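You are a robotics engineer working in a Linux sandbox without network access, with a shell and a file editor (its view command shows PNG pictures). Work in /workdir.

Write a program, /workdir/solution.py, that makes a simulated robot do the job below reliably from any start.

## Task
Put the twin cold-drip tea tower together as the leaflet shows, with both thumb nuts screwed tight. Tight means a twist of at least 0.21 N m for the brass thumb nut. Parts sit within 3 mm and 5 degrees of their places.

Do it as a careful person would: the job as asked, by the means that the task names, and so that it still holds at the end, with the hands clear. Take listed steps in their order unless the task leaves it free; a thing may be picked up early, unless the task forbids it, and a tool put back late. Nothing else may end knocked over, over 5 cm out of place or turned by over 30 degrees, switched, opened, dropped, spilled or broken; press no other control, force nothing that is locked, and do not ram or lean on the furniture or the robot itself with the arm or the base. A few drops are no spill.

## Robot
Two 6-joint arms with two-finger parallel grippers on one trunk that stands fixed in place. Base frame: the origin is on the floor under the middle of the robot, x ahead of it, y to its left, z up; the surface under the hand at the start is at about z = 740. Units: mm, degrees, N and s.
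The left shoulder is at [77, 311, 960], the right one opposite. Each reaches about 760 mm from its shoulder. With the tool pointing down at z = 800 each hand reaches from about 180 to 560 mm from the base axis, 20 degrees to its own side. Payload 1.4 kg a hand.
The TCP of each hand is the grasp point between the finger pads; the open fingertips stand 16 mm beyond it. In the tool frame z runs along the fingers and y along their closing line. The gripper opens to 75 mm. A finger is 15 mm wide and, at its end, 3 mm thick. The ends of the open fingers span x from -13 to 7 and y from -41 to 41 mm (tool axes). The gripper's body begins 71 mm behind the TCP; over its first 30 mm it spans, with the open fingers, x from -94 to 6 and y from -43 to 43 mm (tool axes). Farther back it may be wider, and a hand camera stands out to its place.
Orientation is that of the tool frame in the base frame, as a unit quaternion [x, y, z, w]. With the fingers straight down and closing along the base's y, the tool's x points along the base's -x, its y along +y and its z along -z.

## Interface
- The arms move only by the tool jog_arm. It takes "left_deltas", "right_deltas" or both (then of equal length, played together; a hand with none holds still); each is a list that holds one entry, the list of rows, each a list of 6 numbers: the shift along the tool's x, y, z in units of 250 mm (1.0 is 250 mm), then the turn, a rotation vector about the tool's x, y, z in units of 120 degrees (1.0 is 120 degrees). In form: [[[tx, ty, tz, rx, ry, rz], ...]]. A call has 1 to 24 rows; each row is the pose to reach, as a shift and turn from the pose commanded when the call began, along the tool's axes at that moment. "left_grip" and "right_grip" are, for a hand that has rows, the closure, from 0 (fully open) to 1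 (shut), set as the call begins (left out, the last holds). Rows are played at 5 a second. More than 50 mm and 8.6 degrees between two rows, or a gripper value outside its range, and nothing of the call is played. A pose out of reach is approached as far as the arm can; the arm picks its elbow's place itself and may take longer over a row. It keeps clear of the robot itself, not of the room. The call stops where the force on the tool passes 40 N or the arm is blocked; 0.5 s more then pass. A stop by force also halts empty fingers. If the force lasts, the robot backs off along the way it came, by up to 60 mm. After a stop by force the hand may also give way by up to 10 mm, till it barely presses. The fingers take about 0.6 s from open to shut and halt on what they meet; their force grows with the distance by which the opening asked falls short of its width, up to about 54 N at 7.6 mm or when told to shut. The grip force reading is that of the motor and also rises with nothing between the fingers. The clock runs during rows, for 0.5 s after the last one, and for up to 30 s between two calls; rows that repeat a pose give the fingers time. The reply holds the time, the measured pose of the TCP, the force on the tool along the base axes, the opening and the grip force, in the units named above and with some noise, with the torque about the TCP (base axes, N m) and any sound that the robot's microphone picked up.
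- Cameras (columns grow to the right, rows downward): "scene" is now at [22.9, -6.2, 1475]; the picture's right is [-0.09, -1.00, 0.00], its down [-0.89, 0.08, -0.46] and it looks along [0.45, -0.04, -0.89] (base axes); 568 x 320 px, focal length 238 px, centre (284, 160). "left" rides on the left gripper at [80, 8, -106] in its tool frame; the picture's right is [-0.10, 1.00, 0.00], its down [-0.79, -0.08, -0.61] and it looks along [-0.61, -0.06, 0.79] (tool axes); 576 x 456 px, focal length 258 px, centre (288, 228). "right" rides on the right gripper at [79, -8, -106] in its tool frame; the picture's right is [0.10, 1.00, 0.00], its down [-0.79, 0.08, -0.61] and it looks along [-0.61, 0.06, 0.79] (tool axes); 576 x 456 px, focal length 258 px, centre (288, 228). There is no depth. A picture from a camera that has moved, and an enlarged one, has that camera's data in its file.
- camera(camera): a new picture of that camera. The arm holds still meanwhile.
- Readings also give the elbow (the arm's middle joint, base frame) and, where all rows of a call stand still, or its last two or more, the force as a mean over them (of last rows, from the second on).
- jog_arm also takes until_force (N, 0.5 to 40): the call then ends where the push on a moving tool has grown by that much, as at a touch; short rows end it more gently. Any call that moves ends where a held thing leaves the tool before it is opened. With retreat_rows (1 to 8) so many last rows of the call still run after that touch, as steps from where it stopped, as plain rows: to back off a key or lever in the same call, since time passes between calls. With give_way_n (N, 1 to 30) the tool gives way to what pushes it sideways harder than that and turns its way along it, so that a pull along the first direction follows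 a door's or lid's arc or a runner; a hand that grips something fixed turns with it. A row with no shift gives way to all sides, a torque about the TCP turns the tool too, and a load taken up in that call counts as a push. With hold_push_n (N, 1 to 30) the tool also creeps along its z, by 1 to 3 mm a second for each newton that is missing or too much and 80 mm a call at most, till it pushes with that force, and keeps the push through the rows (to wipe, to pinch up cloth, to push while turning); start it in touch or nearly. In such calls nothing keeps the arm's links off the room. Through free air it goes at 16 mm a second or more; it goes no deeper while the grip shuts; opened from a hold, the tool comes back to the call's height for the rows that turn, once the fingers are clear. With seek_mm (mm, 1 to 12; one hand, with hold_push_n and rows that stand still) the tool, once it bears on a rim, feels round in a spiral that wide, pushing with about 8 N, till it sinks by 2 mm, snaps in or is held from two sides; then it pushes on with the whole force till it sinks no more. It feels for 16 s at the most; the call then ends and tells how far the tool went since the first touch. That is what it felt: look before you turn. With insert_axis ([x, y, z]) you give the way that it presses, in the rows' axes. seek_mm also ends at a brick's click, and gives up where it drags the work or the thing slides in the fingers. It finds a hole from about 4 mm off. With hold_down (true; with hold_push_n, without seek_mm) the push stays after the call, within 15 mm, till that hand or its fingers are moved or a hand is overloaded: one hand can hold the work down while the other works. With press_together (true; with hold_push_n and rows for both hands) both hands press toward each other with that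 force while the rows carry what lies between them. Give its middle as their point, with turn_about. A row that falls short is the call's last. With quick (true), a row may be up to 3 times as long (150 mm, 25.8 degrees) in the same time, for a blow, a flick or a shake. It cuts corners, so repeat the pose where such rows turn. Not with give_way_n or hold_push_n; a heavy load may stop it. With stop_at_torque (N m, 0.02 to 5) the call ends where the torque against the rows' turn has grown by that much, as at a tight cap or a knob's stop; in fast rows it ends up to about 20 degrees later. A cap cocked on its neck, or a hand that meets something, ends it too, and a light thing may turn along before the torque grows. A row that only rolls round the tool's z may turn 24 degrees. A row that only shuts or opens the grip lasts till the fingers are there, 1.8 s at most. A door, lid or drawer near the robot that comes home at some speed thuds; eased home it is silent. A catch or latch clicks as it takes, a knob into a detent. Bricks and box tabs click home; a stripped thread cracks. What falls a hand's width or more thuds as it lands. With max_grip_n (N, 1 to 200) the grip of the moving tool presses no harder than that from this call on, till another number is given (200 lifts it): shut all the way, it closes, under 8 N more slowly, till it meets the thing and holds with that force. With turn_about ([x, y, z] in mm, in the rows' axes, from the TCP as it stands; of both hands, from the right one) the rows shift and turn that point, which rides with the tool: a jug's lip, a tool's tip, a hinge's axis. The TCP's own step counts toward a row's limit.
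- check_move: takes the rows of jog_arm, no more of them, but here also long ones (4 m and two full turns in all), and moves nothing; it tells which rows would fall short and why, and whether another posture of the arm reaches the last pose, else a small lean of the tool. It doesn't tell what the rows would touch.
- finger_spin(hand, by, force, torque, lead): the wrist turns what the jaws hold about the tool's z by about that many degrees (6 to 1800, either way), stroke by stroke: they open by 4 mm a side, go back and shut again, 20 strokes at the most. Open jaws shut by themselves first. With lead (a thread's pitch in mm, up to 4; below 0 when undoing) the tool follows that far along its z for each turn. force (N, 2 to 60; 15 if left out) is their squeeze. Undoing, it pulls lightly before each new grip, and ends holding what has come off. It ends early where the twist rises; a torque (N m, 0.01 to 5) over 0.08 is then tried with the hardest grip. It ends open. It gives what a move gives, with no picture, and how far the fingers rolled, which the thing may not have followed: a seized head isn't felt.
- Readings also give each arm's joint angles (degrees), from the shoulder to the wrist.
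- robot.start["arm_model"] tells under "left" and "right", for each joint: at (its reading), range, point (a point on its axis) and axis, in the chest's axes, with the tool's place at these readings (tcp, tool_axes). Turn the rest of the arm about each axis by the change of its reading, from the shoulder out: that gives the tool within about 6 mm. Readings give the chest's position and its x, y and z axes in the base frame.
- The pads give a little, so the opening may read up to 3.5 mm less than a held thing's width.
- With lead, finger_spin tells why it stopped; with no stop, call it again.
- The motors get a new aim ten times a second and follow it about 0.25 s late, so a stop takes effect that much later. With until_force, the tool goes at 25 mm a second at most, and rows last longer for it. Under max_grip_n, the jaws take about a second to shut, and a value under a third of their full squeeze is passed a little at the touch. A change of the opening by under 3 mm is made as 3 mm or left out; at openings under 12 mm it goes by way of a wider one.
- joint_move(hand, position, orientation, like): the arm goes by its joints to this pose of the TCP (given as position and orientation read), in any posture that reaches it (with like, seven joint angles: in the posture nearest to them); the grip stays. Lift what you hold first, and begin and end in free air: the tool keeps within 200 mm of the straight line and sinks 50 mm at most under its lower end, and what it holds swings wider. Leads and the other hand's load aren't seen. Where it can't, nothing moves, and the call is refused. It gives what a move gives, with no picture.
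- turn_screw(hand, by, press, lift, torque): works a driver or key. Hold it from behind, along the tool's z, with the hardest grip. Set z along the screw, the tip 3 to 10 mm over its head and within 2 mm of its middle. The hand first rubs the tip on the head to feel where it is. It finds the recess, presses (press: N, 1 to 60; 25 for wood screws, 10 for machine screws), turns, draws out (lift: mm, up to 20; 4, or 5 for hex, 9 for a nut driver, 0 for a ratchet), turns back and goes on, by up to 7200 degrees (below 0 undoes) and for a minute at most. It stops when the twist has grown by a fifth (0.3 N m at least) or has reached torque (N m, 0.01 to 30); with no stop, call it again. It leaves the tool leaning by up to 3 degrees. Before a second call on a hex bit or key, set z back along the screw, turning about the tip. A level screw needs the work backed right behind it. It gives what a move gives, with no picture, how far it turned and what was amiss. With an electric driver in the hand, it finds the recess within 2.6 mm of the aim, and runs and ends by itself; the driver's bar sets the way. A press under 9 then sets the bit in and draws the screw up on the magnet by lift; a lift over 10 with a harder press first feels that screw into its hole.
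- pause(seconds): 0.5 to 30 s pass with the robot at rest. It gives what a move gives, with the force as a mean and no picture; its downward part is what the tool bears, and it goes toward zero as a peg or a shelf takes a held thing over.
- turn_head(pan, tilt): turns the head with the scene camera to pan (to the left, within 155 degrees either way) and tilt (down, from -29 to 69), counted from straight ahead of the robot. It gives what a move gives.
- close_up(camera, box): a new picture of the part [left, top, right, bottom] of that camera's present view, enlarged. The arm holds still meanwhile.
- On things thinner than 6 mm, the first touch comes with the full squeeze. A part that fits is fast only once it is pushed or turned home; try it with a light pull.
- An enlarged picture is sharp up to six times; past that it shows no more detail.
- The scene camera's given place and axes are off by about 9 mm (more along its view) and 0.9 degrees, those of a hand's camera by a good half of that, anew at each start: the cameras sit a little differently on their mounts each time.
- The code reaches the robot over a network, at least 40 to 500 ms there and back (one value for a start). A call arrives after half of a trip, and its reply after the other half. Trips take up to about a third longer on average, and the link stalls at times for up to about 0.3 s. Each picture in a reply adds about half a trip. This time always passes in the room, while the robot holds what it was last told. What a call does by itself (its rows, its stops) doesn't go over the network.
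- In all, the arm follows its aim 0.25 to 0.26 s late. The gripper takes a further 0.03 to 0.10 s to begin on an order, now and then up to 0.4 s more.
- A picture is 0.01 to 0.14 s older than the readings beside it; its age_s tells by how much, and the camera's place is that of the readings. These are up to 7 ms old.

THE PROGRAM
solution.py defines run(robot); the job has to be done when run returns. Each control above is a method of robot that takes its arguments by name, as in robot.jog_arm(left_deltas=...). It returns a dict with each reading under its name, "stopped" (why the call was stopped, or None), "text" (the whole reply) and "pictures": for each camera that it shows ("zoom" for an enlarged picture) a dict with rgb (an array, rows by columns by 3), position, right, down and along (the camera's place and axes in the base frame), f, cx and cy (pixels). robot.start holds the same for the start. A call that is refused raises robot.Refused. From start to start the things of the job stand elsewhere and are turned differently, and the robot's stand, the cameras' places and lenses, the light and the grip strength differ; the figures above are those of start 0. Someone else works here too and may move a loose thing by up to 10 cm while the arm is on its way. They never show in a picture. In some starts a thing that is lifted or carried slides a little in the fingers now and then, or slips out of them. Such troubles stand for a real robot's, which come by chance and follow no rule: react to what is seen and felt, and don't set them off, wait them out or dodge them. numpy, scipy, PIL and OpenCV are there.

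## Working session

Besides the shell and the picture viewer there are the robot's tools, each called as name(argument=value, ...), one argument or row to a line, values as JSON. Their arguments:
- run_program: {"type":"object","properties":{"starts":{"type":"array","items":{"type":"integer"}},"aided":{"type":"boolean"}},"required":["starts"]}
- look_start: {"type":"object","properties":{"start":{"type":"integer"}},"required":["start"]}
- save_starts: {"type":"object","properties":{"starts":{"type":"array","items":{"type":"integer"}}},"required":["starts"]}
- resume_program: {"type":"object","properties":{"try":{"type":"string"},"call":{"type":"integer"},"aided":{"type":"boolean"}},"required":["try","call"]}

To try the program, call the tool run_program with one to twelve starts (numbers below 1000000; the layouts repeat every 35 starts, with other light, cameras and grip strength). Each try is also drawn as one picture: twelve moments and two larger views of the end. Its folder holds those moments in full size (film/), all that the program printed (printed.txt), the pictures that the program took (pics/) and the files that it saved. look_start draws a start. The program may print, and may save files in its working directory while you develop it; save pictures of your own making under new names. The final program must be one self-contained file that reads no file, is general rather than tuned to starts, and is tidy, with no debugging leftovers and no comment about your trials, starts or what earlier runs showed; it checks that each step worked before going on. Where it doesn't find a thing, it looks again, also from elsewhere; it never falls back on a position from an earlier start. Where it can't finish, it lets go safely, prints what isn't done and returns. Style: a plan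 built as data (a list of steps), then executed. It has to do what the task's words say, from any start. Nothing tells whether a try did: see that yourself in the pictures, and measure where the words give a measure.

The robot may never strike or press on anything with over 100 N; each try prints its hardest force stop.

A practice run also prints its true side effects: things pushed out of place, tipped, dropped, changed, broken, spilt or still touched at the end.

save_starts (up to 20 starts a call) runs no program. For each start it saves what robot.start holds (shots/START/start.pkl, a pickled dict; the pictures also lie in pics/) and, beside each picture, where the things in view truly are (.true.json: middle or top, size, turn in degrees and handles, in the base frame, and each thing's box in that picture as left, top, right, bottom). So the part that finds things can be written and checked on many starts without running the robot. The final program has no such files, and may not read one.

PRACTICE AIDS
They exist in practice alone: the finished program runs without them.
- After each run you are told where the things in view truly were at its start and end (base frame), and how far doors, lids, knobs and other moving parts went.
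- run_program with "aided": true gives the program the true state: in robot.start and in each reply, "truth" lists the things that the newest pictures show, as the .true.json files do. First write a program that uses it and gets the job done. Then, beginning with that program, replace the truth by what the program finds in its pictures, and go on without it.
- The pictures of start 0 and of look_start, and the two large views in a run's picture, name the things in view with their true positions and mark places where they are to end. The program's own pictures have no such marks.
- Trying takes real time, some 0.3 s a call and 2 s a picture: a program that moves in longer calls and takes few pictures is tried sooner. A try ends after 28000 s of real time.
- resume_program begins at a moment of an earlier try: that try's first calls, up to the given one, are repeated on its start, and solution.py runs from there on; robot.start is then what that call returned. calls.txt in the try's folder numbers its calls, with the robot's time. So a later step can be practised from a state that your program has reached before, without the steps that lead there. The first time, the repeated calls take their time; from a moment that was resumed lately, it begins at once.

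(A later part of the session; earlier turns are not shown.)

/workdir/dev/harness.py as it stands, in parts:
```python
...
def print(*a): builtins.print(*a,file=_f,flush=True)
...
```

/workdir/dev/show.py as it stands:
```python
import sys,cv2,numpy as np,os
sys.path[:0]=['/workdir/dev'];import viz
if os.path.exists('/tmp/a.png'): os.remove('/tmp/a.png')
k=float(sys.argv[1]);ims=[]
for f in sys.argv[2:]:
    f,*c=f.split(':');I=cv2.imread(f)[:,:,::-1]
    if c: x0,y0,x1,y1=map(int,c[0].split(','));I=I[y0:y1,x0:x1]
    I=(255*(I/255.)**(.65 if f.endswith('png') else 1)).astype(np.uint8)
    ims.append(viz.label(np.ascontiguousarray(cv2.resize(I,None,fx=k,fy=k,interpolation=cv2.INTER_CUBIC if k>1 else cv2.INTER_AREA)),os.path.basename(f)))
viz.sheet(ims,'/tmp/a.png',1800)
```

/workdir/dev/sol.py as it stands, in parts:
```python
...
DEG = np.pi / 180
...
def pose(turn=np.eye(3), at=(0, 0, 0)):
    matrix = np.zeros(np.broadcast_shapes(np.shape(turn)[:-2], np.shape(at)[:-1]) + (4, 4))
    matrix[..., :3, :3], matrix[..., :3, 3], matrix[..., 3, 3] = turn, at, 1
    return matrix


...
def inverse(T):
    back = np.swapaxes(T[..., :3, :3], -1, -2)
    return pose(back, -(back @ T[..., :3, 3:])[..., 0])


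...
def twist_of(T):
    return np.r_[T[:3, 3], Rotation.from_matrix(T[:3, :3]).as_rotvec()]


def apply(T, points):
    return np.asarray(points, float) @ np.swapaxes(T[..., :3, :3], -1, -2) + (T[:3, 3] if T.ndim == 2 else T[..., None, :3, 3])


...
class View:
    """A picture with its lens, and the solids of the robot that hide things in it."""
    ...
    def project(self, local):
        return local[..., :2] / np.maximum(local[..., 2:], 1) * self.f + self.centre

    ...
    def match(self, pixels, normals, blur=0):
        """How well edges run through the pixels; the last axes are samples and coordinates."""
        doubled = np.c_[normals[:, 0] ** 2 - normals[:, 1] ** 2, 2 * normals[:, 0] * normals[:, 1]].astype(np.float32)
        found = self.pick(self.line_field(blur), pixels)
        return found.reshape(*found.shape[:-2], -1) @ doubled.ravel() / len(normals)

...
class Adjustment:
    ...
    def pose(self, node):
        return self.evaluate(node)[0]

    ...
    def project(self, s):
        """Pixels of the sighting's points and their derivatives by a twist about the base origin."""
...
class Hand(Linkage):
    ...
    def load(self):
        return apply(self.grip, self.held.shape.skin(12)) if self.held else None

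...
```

```bash
cd /workdir; for d in runs/030_* runs/033_*; do echo "== $d"; awk '/^STEP 22/{p=1} p&&/ grasp | at grasp | shut |doubt/{if($0~/doubt/){if(!s){print substr($0,1,160);s=1}}else{s=0;print substr($0,1,160)}}' $d/out.txt | head -8 | grep -v shut; done; grep -n "caddy" src/60_survey.py
```

```text
== runs/030_start141
== runs/030_start143
  #981 grasp left 24.98 10.82 [499.92 134.82 743] [90.5 18 6] 80.00 [-4.18 -4.18 91.54] [255.65 -78.66 993]
  #988 at grasp [0.31 1.8 0.44 -0.31 -0.22 0.08]
  #994 doubt [2.4 1.78] grip change [1.12 -0.19 0.23 0.02 -0.34 -0.03]
  #1025 grasp left 24.33 10.54 [505.58 75.09 743] [90.5 18 6] 80.00 [-2.95 -5.12 91.54] [238.14 9.92 993]
  #1032 at grasp [-0.78 -0.16 -0.51 0.19 -0.15 0.43]
  #1038 doubt [0.73 0.83] grip change [0.49 -0.26 0.55 0.12 0.35 -0.63]
== runs/030_start145
== runs/030_start153
== runs/030_start161
  #859 grasp left 24.09 10.39 [422.37 271.22 743] [90.5 18 6] 80.00 [-4.18 -4.18 91.54] [341.15 -77.43 993]
  #869 at grasp [1 -1.84 -3.44 0.05 0.24 -0.31]
  #875 doubt [1.75 1.75] grip change [-1.78 0.5 -1.51 -0.02 -1.62 -0.14]
  #918 grasp left 24.34 10.41 [423.32 211.22 743] [90.5 18 6] 80.00 [-5.12 -2.95 91.54] [339.54 11.13 993]
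  #927 at grasp [-3.67 -0.22 -0.58 -0.12 -0.11 -0.16]
  #934 doubt [0.75 0.86] grip change [-1.74 0.13 0.56 0 -0.69 -0.05]
== runs/030_start163
  #1056 grasp left 22.26 9.35 [560.89 283.05 743] [90.5 18 6] 80.00 [-2.95 -5.12 91.54] [491.74 81.93 993]
  #1064 at grasp [0.43 0.89 -0.84 0.22 0.32 -0.02]
  #1070 doubt [1.77 1.76] grip change [-1.71 -0.49 0.25 0.27 -0.07 0.17]
  #1103 grasp left 22.35 9.52 [562.74 223.08 743] [90.5 18 6] 80.00 [-2.95 -5.12 91.54] [409.22 51.34 993]
  #1110 at grasp [0.19 -0 0.6 -0.29 0 0.01]
  #1116 doubt [1.66 1.67] grip change [-1.11 -0.24 -0.63 0.03 -1.16 -0.07]
== runs/030_start164
  #946 grasp left 24.89 10.55 [504.5 272.59 743] [90.5 18 6] 80.00 [-4.18 -4.18 91.54] [422.61 -82.87 993]
  #954 at grasp [-0.13 -1.38 0.47 -0.16 0.26 -0.43]
  #960 doubt [1.83 1.83] grip change [-0.85 0.53 -0.36 -0.13 -0.27 0.6]
  #990 grasp left 24.36 10.36 [514.13 213.37 743] [90.5 18 6] 80.00 [-4.18 -4.18 91.54] [407.7 5.88 993]
  #998 at grasp [-1.2 1.32 0.18 0.09 -0.27 0.19]
  #1004 doubt [2.33 1.62] grip change [-0.76 0.33 -1.11 -0.01 -0.18 0]
== runs/030_start166
  #954 grasp left 21.49 9.10 [525.18 249.85 743] [90.5 18 6] 80.00 [-4.18 -4.18 91.54] [466.74 -58.06 993]
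  #960 at grasp [-1.59 1.05 0.12 0.17 -0.4 0.08]
  #966 doubt [2.43 1.87] grip change [-1.47 0.11 -0.9 -0 -0.19 -0.02]
  #989 grasp left 23.13 9.74 [532.06 190.25 743] [90.5 18 6] 80.00 [-5.12 -2.95 91.54] [450.86 32.24 993]
  #996 at grasp [-0.02 4.13 -5.41 -0.93 0.25 -0.82]
  #1002 doubt [3.48 1.85] grip change [-1.43 0.13 2.19 -0.97 -2.25 4.1]
== runs/030_start167
  #877 grasp left 23.05 9.90 [485.36 356.42 743] [90.5 18 6] 80.00 [-2.95 -5.12 91.54] [382.6 155.03 993]
  #886 at grasp [-0.31 0.17 -0.66 -0.11 -0.44 0.31]
  #892 doubt [1.58 1.58] grip change [-0.2 0.04 -1.64 0 -1.08 -0.03]
  #921 grasp left 24.70 10.67 [482.77 296.48 743] [90.5 18 6] 80.00 [-4.18 -4.18 91.54] [294.76 139.71 993]
  #928 at grasp [0.25 -1.57 -0.2 -0.1 -0.16 -0.08]
  #934 doubt [0.82 0.92] grip change [-0.99 0.22 -1.78 -0.02 -0.8 0.08]
== runs/030_start168
== runs/030_start169
  #868 grasp left 24.62 10.36 [468.13 111.98 743] [90.5 18 6] 80.00 [1.53 -5.71 91.54] [377.51 -83.47 993]
  #876 at grasp [0.34 -0.16 -0.21 0.3 0.16 0.29]
  #882 doubt [2.47 1.86] grip change [-0.9 0.41 -0.56 0 -0.55 -0.13]
  #899 grasp left 24.67 10.47 [465.88 52.02 743] [90.5 18 6] 80.00 [-0 -5.91 91.54] [287.17 -81.79 993]
  #905 at grasp [-1.43 -0.6 0.37 0.02 -0.34 -0.31]
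  #911 doubt [1.72 1.72] grip change [-1.41 0.15 1.19 0.06 -0.31 -0.41]
== runs/030_start173
== runs/033_start175
== runs/033_start176
  #920 grasp left 25.07 10.58 [549.38 319.86 743] [90.5 18 6] 80.00 [-1.53 -5.71 91.54] [482.11 95.42 993]
  #930 at grasp [0.44 0.73 -1.32 -0.3 0.04 -0.24]
  #936 doubt [0.97 1.02] grip change [-1.13 -0.64 -1.17 0.05 -0.1 -0.06]
  #962 grasp left 25.38 10.80 [526.01 264.6 743] [90.5 18 6] 80.00 [-1.53 -5.71 91.54] [458.38 7.5 993]
  #970 at grasp [0.6 -1.3 0.63 0.12 0.11 0.04]
  #977 doubt [1.77 1.77] grip change [-0.86 -0.66 -1.26 0.03 -0.3 0.03]
== runs/033_start177
== runs/033_start179
== runs/033_start180
  #897 grasp left 24.30 10.24 [547.78 211.52 743] [90.5 18 6] 80.00 [-4.18 -4.18 91.54] [378.86 -14.62 993]
  #905 at grasp [-2.14 0.79 1.26 0.36 -0.17 0.3]
  #911 doubt [1.73 1.73] grip change [-0.6 -0.23 0.48 0.2 4.52 -0.71]
  #929 grasp left 24.22 10.42 [549.97 151.56 743] [90.5 18 6] 80.00 [-4.18 -4.18 91.54] [374.58 75.37 993]
  #943 grasp left 28.36 10.42 [521.68 155.39 743.1] [90.5 18 6] 80.00 [-5.12 -2.95 91.54] [374.58 75.37 993]
  #950 at grasp [-0.42 0.84 -0.04 -0.05 0.1 -0.13]
== runs/033_start181
  #907 grasp left 23.61 9.96 [544.08 286.5 743] [90.5 18 6] 80.00 [-5.12 -2.95 91.54] [473.84 -0.33 993]
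  #913 at grasp [-0.5 4.85 -7.73 -1.04 0.1 -1.24]
  #920 doubt [1.8 1.8] grip change [-1.33 -0.53 -0.05 0.08 0.05 -0.17]
  #949 grasp left 25.75 10.82 [560.14 228.69 743] [90.5 18 6] 80.00 [1.53 -5.71 91.54] [414.19 -66.76 993]
  #956 at grasp [0.46 0.68 -0.45 -0.39 -0.08 -0.02]
  #962 doubt [1.81 1.81] grip change [-1.32 -0.62 1.77 0.07 -1.26 -0.2]
== runs/033_start188
  #1111 grasp left 22.07 9.53 [433.91 195.3 743] [90.5 18 6] 80.00 [-5.12 -2.95 91.54] [355.14 -79.3 993]
  #1120 at grasp [-0.32 -0.15 -0.94 -0.29 -0.05 -0.09]
  #1126 doubt [1.73 1.73] grip change [0.61 -0.92 1.85 0.08 -0.42 -0.13]
  #1149 grasp left 24.93 10.60 [427.36 135.66 743] [90.5 18 6] 80.00 [-5.12 -2.95 91.54] [286.41 -22.56 993]
  #1156 at grasp [1.87 -1.48 -1.01 -0.01 0.51 -0.75]
  #1163 doubt [0.81 0.9] grip change [0.12 -0.1 1 -0.03 0.94 0.2]
== runs/033_start190
  #894 grasp left 24.45 10.38 [514 211.88 743] [90.5 18 6] 80.00 [1.53 -5.71 91.54] [445.29 -40.55 993]
  #903 at grasp [-0.16 1 -0.06 -0.07 -0.24 -0.03]
  #909 doubt [0.96 1.01] grip change [-2.48 0.8 1.32 -0.01 -0.6 -0.15]
  #936 grasp left 23.99 10.13 [517.9 152.01 743] [90.5 18 6] 80.00 [-5.12 -2.95 91.54] [445.5 -129.84 993]
  #944 at grasp [0.66 2.39 -5.83 -0.99 0.28 -0.7]
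  #951 doubt [3.09 2.44] grip change [-0.62 1 1.63 -0.2 -1.28 0.53]
== runs/033_start191
  #883 grasp left 23.66 10.05 [486.43 215.6 743] [90.5 18 6] 80.00 [-5.12 -2.95 91.54] [354.47 -123.58 993]
  #891 at grasp [-1.48 -0.86 -3.35 -0.26 -0.02 -0.42]
  #897 doubt [1.83 1.82] grip change [-0.05 -0.05 -0.78 -0.04 0.18 0.23]
  #922 grasp left 24.45 10.37 [489.21 155.66 743] [90.5 18 6] 80.00 [-5.12 -2.95 91.54] [344.12 -34.42 993]
  #930 at grasp [-0.27 3.24 -2.86 -0.56 -0.09 -0.36]
  #936 doubt [0.77 0.87] grip change [0.28 -0.04 -0.34 0.03 0.31 -0.14]
== runs/033_start203
== runs/033_start207
  #902 grasp left 24.73 10.47 [539.93 196.16 743] [90.5 18 6] 80.00 [-2.95 -5.12 91.54] [459.28 -125.2 993]
  #912 at grasp [0.34 -0.05 -0.88 -0.31 -0.23 0.18]
  #919 doubt [2.35 1.93] grip change [-0.86 0.21 -0.93 0.04 0.3 -0.31]
  #941 grasp right 24.08 10.23 [521.39 139.09 743] [90.5 18 6] 80.00 [2.95 -5.12 91.54] [456.29 -34.24 993]
  #951 at grasp [-0.96 1.94 -1.07 -0.08 0.04 0.15]
  #957 doubt [1.76 1.76] grip change [0.67 0.5 -0.98 -0.08 -0.8 0.3]
== runs/033_start208
  #859 grasp left 24.52 10.35 [527.47 229.91 743] [90.5 18 6] 80.00 [1.53 -5.71 91.54] [400.29 -9.68 993]
  #867 at grasp [1.69 1.49 0.59 -0.24 -0.17 -0.35]
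  #873 doubt [1.72 1.72] grip change [0.09 0.36 0.85 -0.01 -0.95 -0.04]
  #895 grasp left 23.36 9.90 [544.41 172.35 743] [90.5 18 6] 80.00 [-5.12 -2.95 91.54] [310.41 -21.71 993]
  #902 at grasp [1.22 1.74 -3.69 -0.51 0.8 -0.6]
  #919 grasp left 30.58 9.90 [382.28 47.05 1182.49] [90.5 18 6] 80.00 [-4.18 4.18 91.54] [310.41 -21.71 993]
13:    "nut": (0.55, -1.30, 0.22, 0.75), "caddy": (0.45, -0.70, 0.20, 0.50), "rack": (0.42, -0.45, 0.14, 0.30),
16:STOCK = {"leaflet": 1, "caddy": 1, "rack": 1, "shelf": 2, "tank": 2, "chamber": 2, "lid": 2, "filter": 2, "flask": 2,
```

```bash
cd /workdir; ls runs/033_start181/v | tail -22; ls runs/033_start181/film; python3 - <<'E'
import json,glob
f=sorted(glob.glob('shots/*/pics/*scene*.true.json')+glob.glob('shots/*/*scene*.true.json'))[0]
for t in json.load(open(f)) if isinstance(json.load(open(f)),list) else json.load(open(f))['things']:
    if 'caddy' in t['name'] or 'needle' in t['name']: print(t)
E
```

```text
0944_sight.jpg
0944_sight.pkl
0949_seated.jpg
0949_seated.pkl
0952_confirm.jpg
0952_confirm.pkl
0962_sight.jpg
0962_sight.pkl
0968_sight.jpg
0968_sight.pkl
0971_sight.jpg
0971_sight.pkl
0977_sight.jpg
0977_sight.pkl
0980_sight.jpg
0980_sight.pkl
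0983_sight.jpg
0983_sight.pkl
0988_seated.jpg
0988_seated.pkl
0991_end.jpg
0991_end.pkl
00_0s.png
01_61s.png
02_112s.png
03_220s.png
04_357s.png
05_568s.png
06_877s.png
07_1085s.png
08_1344s.png
09_1664s.png
10_2053s.png
11_2438s.png
{'name': 'drip needle', 'centre': [526.0, 247.0, 790.0], 'size': [18.0, 18.0, 95.0], 'yaw': -82.0, 'tilt': 0, 'foot_top_z': [743.0, 838.0], 'box': [191, 119, 198, 126]}
```

```bash
cd /workdir; ls runs/033_start181/v | grep -E "^09[01]" ; python3 dev/show.py 0.8 runs/033_start181/v/0910_confirm.jpg; ls shots | head -3
```

```text
0902_sight.jpg
0902_sight.pkl
0907_seated.jpg
0907_seated.pkl
0910_confirm.jpg
0910_confirm.pkl
0
1
10
```

View /tmp/a.png

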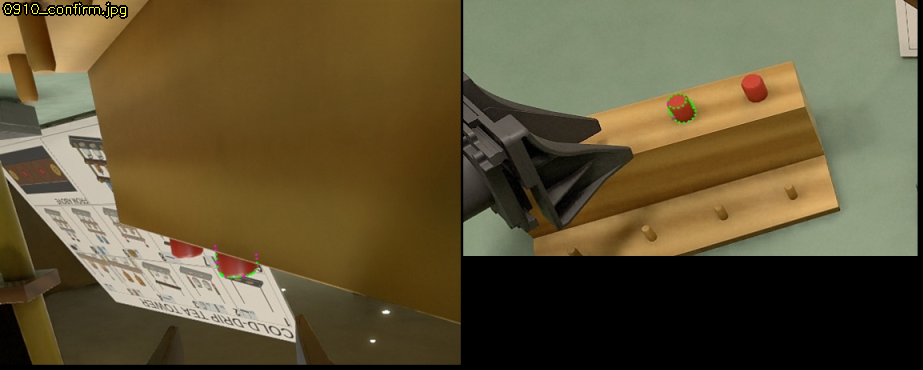

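```bash
cd /workdir; cat src/60_survey.py; sed -n 1,92p src/20_shapes.py
```

```text
# ---------------------------------------------------------------------------- finding things

FIELD = (110, 900), (-760, 680)
MAP_STEP = 1.2

# Logarithms of red and of blue over green, against the table's, and how far each may stray.
TINTS = {
    "base": (0.18, 0.19, 0.08, 0.10), "shelf": (0.38, 0.00, 0.16, 0.22), "spacer": (0.34, -0.85, 0.16, 0.45),
    "flask": (0.045, 0.06, 0.10, 0.11), "chamber": (0.85, -1.10, 0.35, 0.80), "filter": (0.17, 0.17, 0.08, 0.10),
    "tank": (-0.37, 0.47, 0.28, 0.22), "lid": (0.50, -0.13, 0.22, 0.28), "needle": (1.30, -0.25, 0.55, 0.50),
    "nut": (0.55, -1.30, 0.22, 0.75), "caddy": (0.45, -0.70, 0.20, 0.50), "rack": (0.42, -0.45, 0.14, 0.30),
    "leaflet": (0.19, 0.13, 0.08, 0.10),
}
STOCK = {"leaflet": 1, "caddy": 1, "rack": 1, "shelf": 2, "tank": 2, "chamber": 2, "lid": 2, "filter": 2, "flask": 2,
         "spacer": 4, "nut": 2, "needle": 2}
TOPPLES = {"tank": (48, 70, 90, 180), "chamber": (54, 72, 90, 180), "flask": (90, 180), "filter": (100,),
           "needle": (85,), "nut": (90,), "spacer": (90,)}
TIPPY, GLASS = {"tank", "chamber"}, {"tank", "chamber", "flask"}
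CLEAR = 1.18          # the least merit, from outline and colour, with which a thing counts as found
CADDY_PLACES = ([("spacer", x, 0, 8) for x in (-90, -30, 30, 90)] + [("nut", x, 60, 80) for x in (-90, -30)]
                + [("needle", x, 60, 3) for x in (30, 90)])


def overhead(rig, xs=FIELD[0], ys=FIELD[1], zoom=3.0):
    """The head's view of a part of the table, put together from close-ups and turned to look straight down."""
    eye, size = rig.eye(None), np.array(rig.head_lens["rgb"].shape[1::-1])
    down = pose([[0, -1, 0], [-1, 0, 0], [0, 0, -1]], eye[:3, 3])
    f = (eye[2, 3] - TABLE) / MAP_STEP
    corners = np.array(list(itertools.product(xs, ys, [TABLE])))
    local = apply(inverse(down), corners)[:, :2] / MAP_STEP
    centre, extent = -local.min(0), np.ptp(local, axis=0).astype(int)
    rays = (inverse(eye) @ down)[:3, :3] @ np.array([[1, 0, 0.5 - centre[0]], [0, 1, 0.5 - centre[1]], [0, 0, f]])
    pixels = np.clip(rig.pixels(None, corners), 0, size)
    low, high, span = pixels.min(0), pixels.max(0), np.round(size / zoom)
    starts = [np.clip(np.linspace(a, b - s, int(np.ceil((b - a - 2) / (s - 2)))) if b - a > s else [(a + b - s) / 2], 0, n - s)
              for a, b, s, n in zip(low, high, span, size)]
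    rgb = np.zeros((extent[1], extent[0], 3), np.uint8)
    for corner in itertools.product(*starts):
        tile = rig.snap(None, np.r_[np.floor(corner), np.floor(corner) + span])
        lens = np.array([[tile["f"], 0, tile["cx"] - 0.5], [0, tile["f"], tile["cy"] - 0.5], [0, 0, 1]])
        cv2.warpPerspective(np.ascontiguousarray(tile["rgb"]), lens @ rays, tuple(extent), rgb,
                            cv2.INTER_LINEAR | cv2.WARP_INVERSE_MAP, cv2.BORDER_TRANSPARENT)
    return rig.view(None, rgb, f, centre, camera_pose(rig.head_lens), inverse(eye) @ down)


def table_tint(tints):
    """The tint that prevails among those of points on the table."""
    return np.median(tints[np.abs(tints - np.median(tints, 0)).max(1) < 0.3], 0)


class TableMap:
    """What an overhead view tells of the table: its extent, where it is bare, and what has changed since the first such view."""

    def __init__(self, rig, view):
        self.view, self.camera, self.first = view, rig.eye(None) @ view.turn, rig.map.first if rig.map else view.rgb
        tints = cv2.blur(view.tints(), (5, 5))
        bare = np.abs(tints - table_tint(tints[::9, ::9].reshape(-1, 2))).max(2) < 0.13
        self.distances = MAP_STEP * cv2.distanceTransform(bare.astype(np.uint8), cv2.DIST_L2, 3)
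        corner = self.camera[:2, 3] + MAP_STEP * view.centre[::-1]
        xs, ys = (corner[k] - MAP_STEP * np.flatnonzero((self.distances > 8).mean(1 - k) > 0.12) for k in (0, 1))
        self.extent = np.array([(FIELD[0][0], xs.max()), (ys.min(), ys.max())])
        now, then = (np.log(cv2.blur(np.float32(rgb), (3, 3)) + 15) for rgb in (view.rgb, self.first))
        self.changed = cv2.blur(np.abs(now - then).max(2), (5, 5)) > 0.06

    def look_past(self, things):
        """Takes the table to be bare under and behind the things."""
        bare = np.uint8(self.distances > 0)
        for thing in things:
            outline = thing.centre() + 1.3 * (thing.corners() - thing.centre())
            cv2.fillConvexPoly(bare, cv2.convexHull(np.int32(self.view.project(apply(inverse(self.camera), outline)))), 1)
        self.distances = MAP_STEP * cv2.distanceTransform(bare, cv2.DIST_L2, 3)

    def at(self, image, points):
        return self.view.pick(image, self.view.project(apply(inverse(self.camera), points)))

    def bare_around(self, points):
        """How far it is from beneath each point to the nearest spot that is not bare table."""
        inside = np.minimum(points[..., :2] - self.extent[:, 0], self.extent[:, 1] - points[..., :2]).min(-1)
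        return np.minimum(self.at(self.distances, points * (1, 1, 0) + TABLE * UP), inside - 15)

    def unseen(self, points, things):
        return ~self.view.visible(self.camera, apply(inverse(self.camera), points), planes_of(things))

    def may_be_new(self, points, unseen):
        """Whether something may have come to be at each set of points."""
        return unseen | (self.at(self.changed, points).mean(-1) > 0.6)


def resting_poses(kind, toppled):
    """The ways in which a thing may rest on the table with its middle over the origin."""
    shape = SHAPES[kind]
    if kind in BULKY:
        turns = spin(2, np.arange(*BULKY[kind], 3) * DEG)
    elif toppled:
        turns = [spin(2, a * DEG) @ spin(1, tilt * DEG) for tilt in TOPPLES[kind] for a in range(0, 360, 12 if tilt < 180 else 360)]
    else:
        turns = [np.eye(4)]
    lift = 9 if kind == "shelf" else 0
    return [moved(T, np.r_[-apply(T, shape.centre())[:2], TABLE + lift - apply(T, np.vstack(shape.corners))[:, 2].min()]) for T in turns]


def with_ledges(rig, spots):
    """The spots on the table, and above them those on the flat tops of known things."""
    layers = [spots]
    for thing in [thing for thing in rig.things if thing.kind in BULKY and thing.kind != "leaflet"]:
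        for planes, corners in zip(thing.planes(), thing.shape.corners):
            top = apply(thing.T, corners)[:, 2].max()
            if np.ptp(corners[:, 1]) > 30:
                layers.append(spots[((spots + (top - 4) * UP) @ planes[:, :3].T + planes[:, 3]).max(1) < 0] + (top - TABLE) * UP)
    return np.vstack(layers)


class Scan:
    """The search for one kind of thing in a region of the table that a view shows."""

    def __init__(self, rig, view, kind, region):
        self.rig, self.view, self.kind, self.shape = rig, view, kind, SHAPES[kind]
        self.camera, self.others = rig.eye(view.hand) @ view.turn, planes_of(rig.things)
        self.back, self.step = inverse(self.camera), 8 if kind in BULKY else 3.5
        self.spots = np.stack(np.meshgrid(*(np.arange(*span, self.step) for span in region), 0), -1).reshape(-1, 3)
        ground = apply(self.back, self.spots[::max(1, len(self.spots) // 1500)] + TABLE * UP)
        self.ground = ground[view.visible(self.camera, ground, self.others)]
        self.swatches = np.vstack([self.shape.core()[:16], np.outer([5, 8, 10, 12, 14] * (kind in TIPPY), UP)])

    def likeness(self):
        """How much each pixel's tint is the kind's. From a hand's camera, sheen may wash it out toward white."""
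        tints, (own, white, leeways) = self.view.tints(), np.float32([TINTS[self.kind][:2], TINTS["leaflet"][:2], TINTS[self.kind][2:]])
        tints -= table_tint(self.view.pick(tints, self.view.project(self.ground)))
        alike = [(1 - 0.3 * sheen) / (1 + (((tints - own - sheen * (white - own)) / leeways) ** 2).sum(2) ** 2)
                 for sheen in ((0, 0.35, 0.65) if self.view.hand else (0,))]
        return np.where(self.view.covered, 0.5, np.max(alike, 0))

    def pixels(self, T, points, spots):
        return self.view.project(apply(self.back @ T, points).astype(np.float32) + np.float32(spots @ self.camera[:3, :3])[:, None])

    def colours(self, T, spots):
        return self.view.pick(self.likeness, self.pixels(T, self.swatches, spots)).mean(1)

    def scores(self, T, spots, colours):
        """How much the picture looks like the thing at a pose shifted to each of the spots."""
        points, normals, _, scale = self.view.outline(self.camera, self.shape, moved(T, spots[colours.argmax()]), self.others[:0], 1.75 * self.step)
        if len(points) < 10:
            return 0 * colours
        blur = min((0, 1.2, 2.5, 5), key=lambda b: abs(b - 0.4 * self.step * scale))
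        return self.view.match(self.pixels(T, points, spots), normals, blur) * (0.4 + 0.6 * colours)

    def candidates(self):
        """The poses that look most like the thing, with their scores, best first."""
        if len(self.ground) < 20:
            return []
        mishap, view, groups, found = self.kind in self.rig.lost, self.view, [], []
        poses = resting_poses(self.kind, False) + (resting_poses(self.kind, True) if self.kind in (self.rig.lost | TIPPY) & set(TOPPLES) else [])
        spots = with_ledges(self.rig, self.spots) if mishap else self.spots
        near = apply(poses[0], self.shape.core()).mean(0) + 3 * self.step * np.array([(0, 0, 0), (1, 0, 0), (-1, 0, 0), (0, 1, 0), (0, -1, 0)])
        pixels = self.pixels(np.eye(4), near, spots)
        spots = spots[view.inside(pixels[:, 0], -15) & (view.pick(self.likeness, pixels).max(1) > 0.5)]
        spots = spots[np.any([view.visible(self.camera, apply(self.back, spots + point), self.others) for point in near[1:]], 0)]
        cells = np.floor(spots / (0.042 * self.step * np.median(np.linalg.norm(self.ground, axis=1)))) @ (1, 1000, 0.001)
        for members in (np.float32(spots[cells == cell]) for cell in np.unique(cells)):
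            unseen = mishap and self.rig.map.unseen(members + (TABLE + 12) * UP, self.rig.things)
            for T in poses:
                colours = self.colours(T, members)
                if self.kind not in TIPPY and (members[0, 2] > 0 or not standing(T)):
                    colours *= self.rig.map.may_be_new(apply(T, self.swatches[:8]) + members[:, None], unseen & bool(view.hand))
                if colours.max() > 0.3:
                    good = colours > 0.55 * colours.max()
                    groups.append((T, members[good], colours[good]))
        for T, members, colours in sorted(groups, key=lambda group: -group[2].max())[:600]:
            scores = self.scores(T, members, colours)
            for _ in range(2):
                at = members[scores.argmax()]
                found.append((scores.max(), moved(T, at)))
                scores[np.linalg.norm(members - at, axis=1) < 30] = 0
        return sorted(found, key=lambda entry: -entry[0])

    def merit(self, thing, sighting):
        """How sure it is that a fitted thing is there. What is hidden, unsteady or was refuted before counts against it."""
        here = np.zeros((1, 3))
        score = self.scores(thing.T, here, self.colours(thing.T, here))[0]
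        poise = 0 if standing(thing.T) else -0.05 if thing.T[2, 2] < np.cos(40 * DEG) else -0.3
        refutations = sum(k == self.kind and np.linalg.norm(centre - thing.centre()) < 25 for k, centre in self.rig.refuted)
        sharpness = 2 * (sighting.quality - 0.66) if self.view.hand and self.kind not in GLASS else 0
        missing = max(0, (80 if self.kind in BULKY and self.kind != "leaflet" else 40) - sighting.count)
        TRACE(thing, [sighting.quality, score, sighting.count])
        return sighting.quality + min(score, 0.95) + sharpness + poise - 0.2 * refutations - 0.012 * missing


def overlaps(thing, others):
    inner = np.c_[apply(thing.T, thing.shape.core()), np.ones(len(thing.shape.core()))]
    return any(((other.planes() @ inner.T).max(1).min(0) < -1).mean() > 0.1
               or other.kind == thing.kind and np.linalg.norm(other.centre() - thing.centre()) < 25 for other in others)


def find(rig, view, kind, count, region=FIELD, calibrated=True):
    """Adds up to count things of a kind that the view clearly shows and that are not known yet. Doubtful ones become leads."""
    scan, fitted, tried, added = Scan(rig, view, kind, region), [], [], []
    for score, T in scan.candidates():
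        thing = Thing(SHAPES[kind], T, kind)
        if len(tried) >= 5 * count + 3 or score < 0.25:
            break
        if sum(np.linalg.norm(thing.centre() - centre) < 30 for centre in tried) < (2 if standing(T) else 6) and not overlaps(thing, rig.things):
            tried.append(thing.centre())
            fit = Fit(rig, {thing: 5}, calibrated)
            sighting = fit.spot(view, thing, least=0.5)
            fit.commit()
            if sighting.used:
                fitted.append((scan.merit(thing, sighting), thing))
    for merit, thing in sorted(fitted, key=lambda entry: -entry[0]):
        if len(added) < count and not overlaps(thing, rig.things):
            NOTE("found" if merit > CLEAR else "lead", kind, thing.centre(), float(np.degrees(np.arccos(np.clip(thing.T[2, 2], -1, 1)))), thing.__dict__.get("note"), float(merit))
            if merit > CLEAR:
                added.append(thing)
                rig.things.append(thing)
            elif not view.hand and all(k != kind or np.linalg.norm(place - thing.centre()) > 25 for k, place in rig.leads):
                rig.leads.append((kind, thing.centre()))
    return added


def locate(rig, views, thing, reaches, against_tower=False, either_way=False):
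    """Fits a thing to the views within each of the reaches, if need be end for end too. Gives the best fit or None, and the sightings.

    A shelf is first fitted to the head's view, as a hand's may show no more than its end."""
    outcomes, believed = [], thing.T
    order = sorted(views, key=lambda view: thing.kind == "shelf" and view.hand is not None)
    turned = believed @ moved(spin(1, np.pi), 2 * thing.shape.core().mean(0) * UP)
    for (rank, reach), thing.T in itertools.product(enumerate(reaches), [believed] + [turned] * either_way):
        if rank < 2 or not outcomes:
            fit = Fit(rig, {thing: reach})
            for view in views * against_tower:
                fit.spot_tower(view, {thing}, least=0.4)
            seen = {view: fit.spot(view, thing, least=0.42) for view in order}
            sightings = [seen[view] for view in views]
            NOTE("   locate", thing.kind, reach, [s.quality for s in sightings], [s.count for s in sightings])
            if any(s.used for s in sightings):
                quality = np.average([s.quality for s in sightings], weights=[min(s.count, 100) for s in sightings])
                outcomes.append((quality - 0.04 * (rank + (thing.T is turned)), fit, sightings))
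    thing.T = believed
    return max(outcomes, key=lambda outcome: outcome[0], default=(0, None, sightings))[1:]


# ---------------------------------------------------------------------------- shapes

FACES = 14


def padded(planes):
    return np.vstack([planes, np.repeat(planes[-1:], FACES - len(planes), 0)])


class Shape:
    """Visible edges (circles, sides of cones, straight lines) and convex solids of a rigid thing."""

    def __init__(self):
        self.rings, self.walls, self.lines = np.zeros((0, 4)), np.zeros((0, 6)), np.zeros((0, 2, 3))
        self.planes, self.corners, self.see_through = np.zeros((0, FACES, 4)), [], 0.6

    def ring(self, radius, z, at=(0, 0)):
        self.rings = np.vstack([self.rings, [*at, z, radius]])
        return self

    def line(self, a, b):
        self.lines = np.vstack([self.lines, [[a, b]]])
        return self

    def solid(self, planes, corners):
        self.planes = np.vstack([self.planes, [padded(planes)]])
        self.corners.append(np.array(corners, float))
        return self

    def lathe(self, outline, rings=(), at=(0, 0)):
        """A turned body; outline and rings are (radius, height) pairs."""
        around = np.arange(12) * np.pi / 6
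        c, s = np.cos(around), np.sin(around)
        for (r0, z0), (r1, z1) in zip(outline, outline[1:]):
            if z1 > z0:
                self.walls = np.vstack([self.walls, [*at, z0, r0, z1, r1]])
                slope = (r1 - r0) / (z1 - z0)
                sides = np.c_[c, s, -slope + 0 * c, slope * z0 - 0.98 * r0 - c * at[0] - s * at[1]]
                corners = [np.c_[at[0] + r * c, at[1] + r * s, z + 0 * c] for r, z in ((r0, z0), (r1, z1))]
                self.solid(np.vstack([sides / np.hypot(1, slope), [[0, 0, -1, z0], [0, 0, 1, -z1]]]), np.vstack(corners))
        for radius, z in rings:
            self.ring(radius, z, at)
        return self

    def lined(self, radius, low, high, wall):
        """Adds the inner face of a transparent wall."""
        self.walls, self.see_through = np.vstack([self.walls, [0, 0, low, radius - wall, high, radius - wall]]), wall + 0.6
        return self.ring(radius - wall, high)

    def join(self, shape, T):
        """Adds another shape that stands upright at a pose."""
        x, y, z = apply(T, shape.centre()) - shape.centre()
        for ring in shape.rings:
            self.rings = np.vstack([self.rings, [*apply(T, ring[:3]), ring[3]]])
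        for wall in shape.walls:
            self.walls = np.vstack([self.walls, wall + (x, y, z, 0, z, 0)])
        self.lines = np.vstack([self.lines, apply(T, shape.lines)])
        self.planes = np.vstack([self.planes, grown(shape.planes_at(T), self.see_through - shape.see_through)])
        self.corners += [apply(T, corners) for corners in shape.corners]
        return self

    def hull(self, corners):
        return self.solid(np.unique(ConvexHull(corners).equations.round(4), axis=0), corners)

    def box(self, xs, ys, zs, edges=True):
        corners = np.array(list(itertools.product(xs, ys, zs)), float)
        for a, b in itertools.combinations(corners, 2):
            if edges and (a != b).sum() == 1:
                self.line(a, b)
        return self.hull(corners)

    @functools.cache
    def centre(self):
        corners = np.vstack(self.corners)
        return (corners.min(0) + corners.max(0)) / 2

    @functools.cache
    def core(self):
        """Points well inside the bulkiest solid."""
        corners = max(self.corners, key=lambda c: ConvexHull(c).volume)
        shares = np.random.default_rng(0).dirichlet(np.full(len(corners), 2 / len(corners)), 30)
        return 0.9 * shares @ corners + 0.1 * corners.mean(0)

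    @functools.cache
    def skin(self, step):
        """Points about a step apart on the surface."""
        points = list(self.corners)
        for corners in self.corners:
            for triangle in corners[ConvexHull(corners).simplices]:
                n = int(2 * np.linalg.norm(np.ptp(triangle, axis=0)) / step) + 1
```

```bash
cd /workdir; cat > dev/t_peg.py <<'E'
import sys;sys.path[:0]=['dev']
from off import *
import pickle
D=pickle.load(open('runs/033_start181/v/0910_confirm.pkl','rb'))
out=[]
for d in D:
    v=View(np.ascontiguousarray(cv2.imdecode(d['jpg'],1)[:,:,::-1]),d['f'],d['centre']+.5,d['blockers'])
    C=[T for k,T,_ in d['things'] if k=='caddy'][0]
    I=cv2.resize(np.ascontiguousarray(v.rgb[:,:,::-1]),None,fx=2,fy=2)
    for x in (-90,-30,30,90):
        for z,c in ((8,(0,0,255)),(28,(0,255,0)),(38,(255,0,0)),(48,(255,255,255))):
            a=np.arange(0,6.3,.5)
            P=apply(inverse(d['eye'])@C,np.c_[x+4.5*np.cos(a),4.5*np.sin(a),z+0*a])
            if P[:,2].min()>5:
                for p in v.project(P): cv2.circle(I,(int(2*p[0]+.5),int(2*p[1]+.5)),1,c,-1)
    out.append(I)
a=out[0][:400,:400];b=out[1][250:650,:]
H=400;cv2.imwrite('/tmp/a.png',np.hstack([a,np.vstack([b,np.zeros((H-len(b),b.shape[1],3),np.uint8)])[:,100:1000]]))
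E
OPENBLAS_NUM_THREADS=1 python3 dev/t_peg.py
```

```text
(no output)
```

View /tmp/a.png

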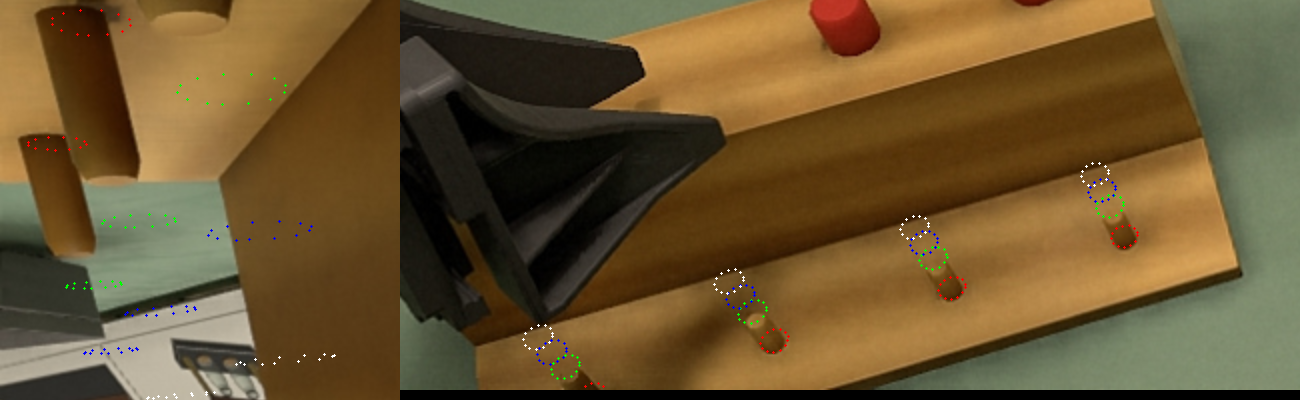

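```bash
cd /workdir; cat > dev/t_lift.py <<'E'
import sys;sys.path[:0]=['dev']
from off import *
import pickle,re,glob
for d in sys.argv[1:]:
    L=open(d+'/out.txt').read().split('\n');log=pickle.load(open(d+'/log.pkl','rb'))
    step=0;hand=None
    for l in L:
        if l.startswith('STEP'): step=int(l.split()[1])
        m=re.match(r'  #(\d+) grasp (\w+)',l)
        if m: hand=m.group(2)
        m=re.match(r'  #(\d+) shut',l)
        if m and step>=22:
            n=int(m.group(1));a=log[n][2];b=log[n+1][2]
            P=lambda r:pose(Rotation.from_quat(r[hand+'_orientation']).as_matrix(),r[hand+'_position'])
            print(d[-8:],n,hand,np.round(P(b)[:3,3]-P(a)[:3,3],1),np.round(twist_of(inverse(P(a))@P(b))[3:]/DEG,1),a[hand+'_contact_force'],b[hand+'_contact_force'],a[hand+'_width'],b[hand+'_width'])
E
OPENBLAS_NUM_THREADS=1 python3 dev/t_lift.py runs/030_* runs/033_*; awk -F'[# ]' '$2>=895 && $2<=932' runs/033_start180/truth.txt | grep -E "needle|caddy|stand|holder"
```

```text
start143 989 left [ 0.9  0.7 89.5] [-0.1  0.3 -0.2] [-0.5, 1.8, 0.0] [0.4, 0.1, -2.2] 16.4 16.4
start143 1033 left [ 0.4  0.7 89.6] [-0.   0.4 -0.2] [-0.8, 1.2, 0.9] [-1.1, 1.0, -2.2] 16.4 16.4
start161 870 left [ 1.6 -2.6 91.4] [ 0.3  0.  -0.4] [-0.8, -1.6, 1.1] [-1.2, -0.2, -2.2] 16.5 16.5
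start161 928 left [-0.2  1.7 88.6] [ 0.3  0.3 -0.1] [-3.0, -0.2, 7.0] [-0.3, -0.3, -2.0] 16.5 16.5
start163 1065 left [ 0.3  1.  88.9] [-0.   0.5 -0.2] [2.6, 1.2, 0.3] [-0.1, -0.1, -1.4] 16.6 16.6
start163 1111 left [ 0.3  0.1 91.3] [-0.1  0.5 -0.2] [-1.0, -0.5, 0.1] [0.3, 0.3, -2.4] 16.6 16.6
start164 955 left [ 0.5  0.6 90.9] [ 0.4  0.1 -0.3] [-0.6, -1.2, 0.7] [1.0, -0.7, -0.7] 16.6 16.6
start164 999 left [ 0.6  0.3 90.7] [-0.2  0.4 -0.2] [-1.9, 0.1, 0.8] [0.5, -0.1, -2.0] 16.6 16.6
start166 961 left [ 0.6  0.1 89.9] [-0.   0.5 -0.5] [-2.5, 0.1, 2.0] [0.0, 0.0, -1.4] 16.5 16.5
start166 997 left [-8.1  0.2 54.2] [-0.5  4.8 -5.3] [-5.2, 2.2, 3.9] [-0.5, 0.4, -7.9] 16.5 16.5
start166 1080 left [-0.3  1.2 90. ] [0.3 0.3 0. ] [0.8, 1.1, 0.5] [-0.1, -0.9, -1.0] 16.8 16.5
start167 887 left [ 0.9  0.4 91.4] [ 0.1  0.2 -0.3] [-0.9, -1.0, 0.9] [3.2, 1.3, -3.0] 16.5 16.5
start167 929 left [ 0.1  1.  90.5] [-0.1  0.4 -0.5] [0.4, 0.1, 2.0] [0.7, -0.9, -4.2] 16.5 16.5
start169 877 left [ 0.8  1.  88.9] [-0.2  0.4  0.4] [1.1, 0.4, 1.3] [0.4, -0.3, -1.7] 16.7 16.7
start169 906 left [ 1.8  1.1 89.4] [-0.3  0.6  0.4] [-0.5, 0.2, 1.2] [-0.7, 0.0, -3.0] 16.4 16.4
start176 931 left [ 1.2 -0.2 89.1] [-0.   0.4 -0.2] [-3.3, -0.4, 1.9] [-0.5, -0.2, -0.6] 16.6 16.6
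start176 971 left [ 0.3  0.9 89.6] [ 0.1  0.4 -0.4] [-0.7, 0.4, 0.9] [1.3, 0.2, -3.0] 16.6 16.6
start180 906 left [-8.5  0.8 67.8] [-0.1  4.  -3.9] [-1.2, -0.5, 0.8] [-2.1, 0.1, -1.7] 16.7 16.7
start180 951 left [ 2.   1.5 89.4] [-0.4  0.4 -0.1] [-0.9, 0.0, 1.9] [-2.1, -0.4, -1.8] 16.7 16.3
start181 914 left [ 4.4 -3.8 90.1] [0.1 0.  1.1] [-6.4, 1.6, 5.2] [-4.5, -1.4, -0.9] 16.3 16.3
start181 957 left [ 1.2 -0.3 87.7] [0.2 0.4 0.4] [-1.9, 0.7, 0.6] [-0.1, -0.7, -1.4] 16.7 16.7
start188 1121 left [ 1.4  0.3 89.1] [ 0.1  0.5 -0.5] [-3.4, 1.8, 3.1] [0.5, -0.8, -1.3] 16.3 16.3
start188 1157 left [ 0.4 -1.1 87.9] [-0.   0.3 -0.5] [-1.9, -0.5, 4.5] [-0.9, 0.0, -2.0] 16.5 16.5
start190 904 left [ 1.7 -0.8 90.5] [-0.   0.2  0.2] [-1.2, 1.1, 0.9] [0.0, 0.3, -2.1] 16.6 16.6
start190 945 left [-5.6  1.2 56.6] [-0.9  4.5 -5.2] [-4.5, 2.6, 3.9] [0.2, 0.6, -8.3] 16.6 16.6
start191 892 left [-0.6  0.  85.9] [ 0.2  0.7 -0.2] [-2.2, 0.5, 4.4] [-0.7, -2.0, -0.8] 16.4 16.4
start191 931 left [ 1.  -2.1 89.6] [-0.1  0.3  0.1] [-4.0, 2.7, 5.0] [-0.4, -0.5, -1.4] 16.4 16.4
start207 913 left [ 1.5  0.8 89.8] [-0.   0.6 -0.3] [-1.0, 1.0, 0.9] [-0.4, 0.3, -0.7] 16.8 16.8
start207 952 right [ 0.1 -1.2 83.5] [ 0.   0.4 -0.3] [-1.6, -2.0, 0.5] [0.0, 0.5, -1.9] 16.4 16.4
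start208 868 left [ 0.5 -0.3 90.8] [-0.2  0.4  0.5] [-0.4, 0.2, 0.5] [0.0, 0.4, -2.1] 16.7 16.7
start208 903 left [-12.8   0.4  48. ] [-0.1  6.5 -5.5] [-4.2, 1.2, 3.4] [0.9, 0.0, -7.8] 16.4 16.4
#906 drip needle [560.0, 206.0, 791.0] -89.0 1
#907 drip needle [545.0, 208.0, 857.0] -88.0 7
#909 drip needle [392.0, -18.0, 1133.0] -88.0 5
#912 drip needle [392.0, -18.0, 1121.0] -88.0 1
#915 drip needle [391.0, -17.0, 1110.0] -88.0 1
#918 drip needle [390.0, -18.0, 1095.0] -88.0 0
#919 drip needle [390.0, -18.0, 1042.0] -88.0 0
#922 drip needle [392.0, -18.0, 1042.0] -88.0 0
#926 drip needle [392.0, -18.0, 1040.0] -87.0 0
```

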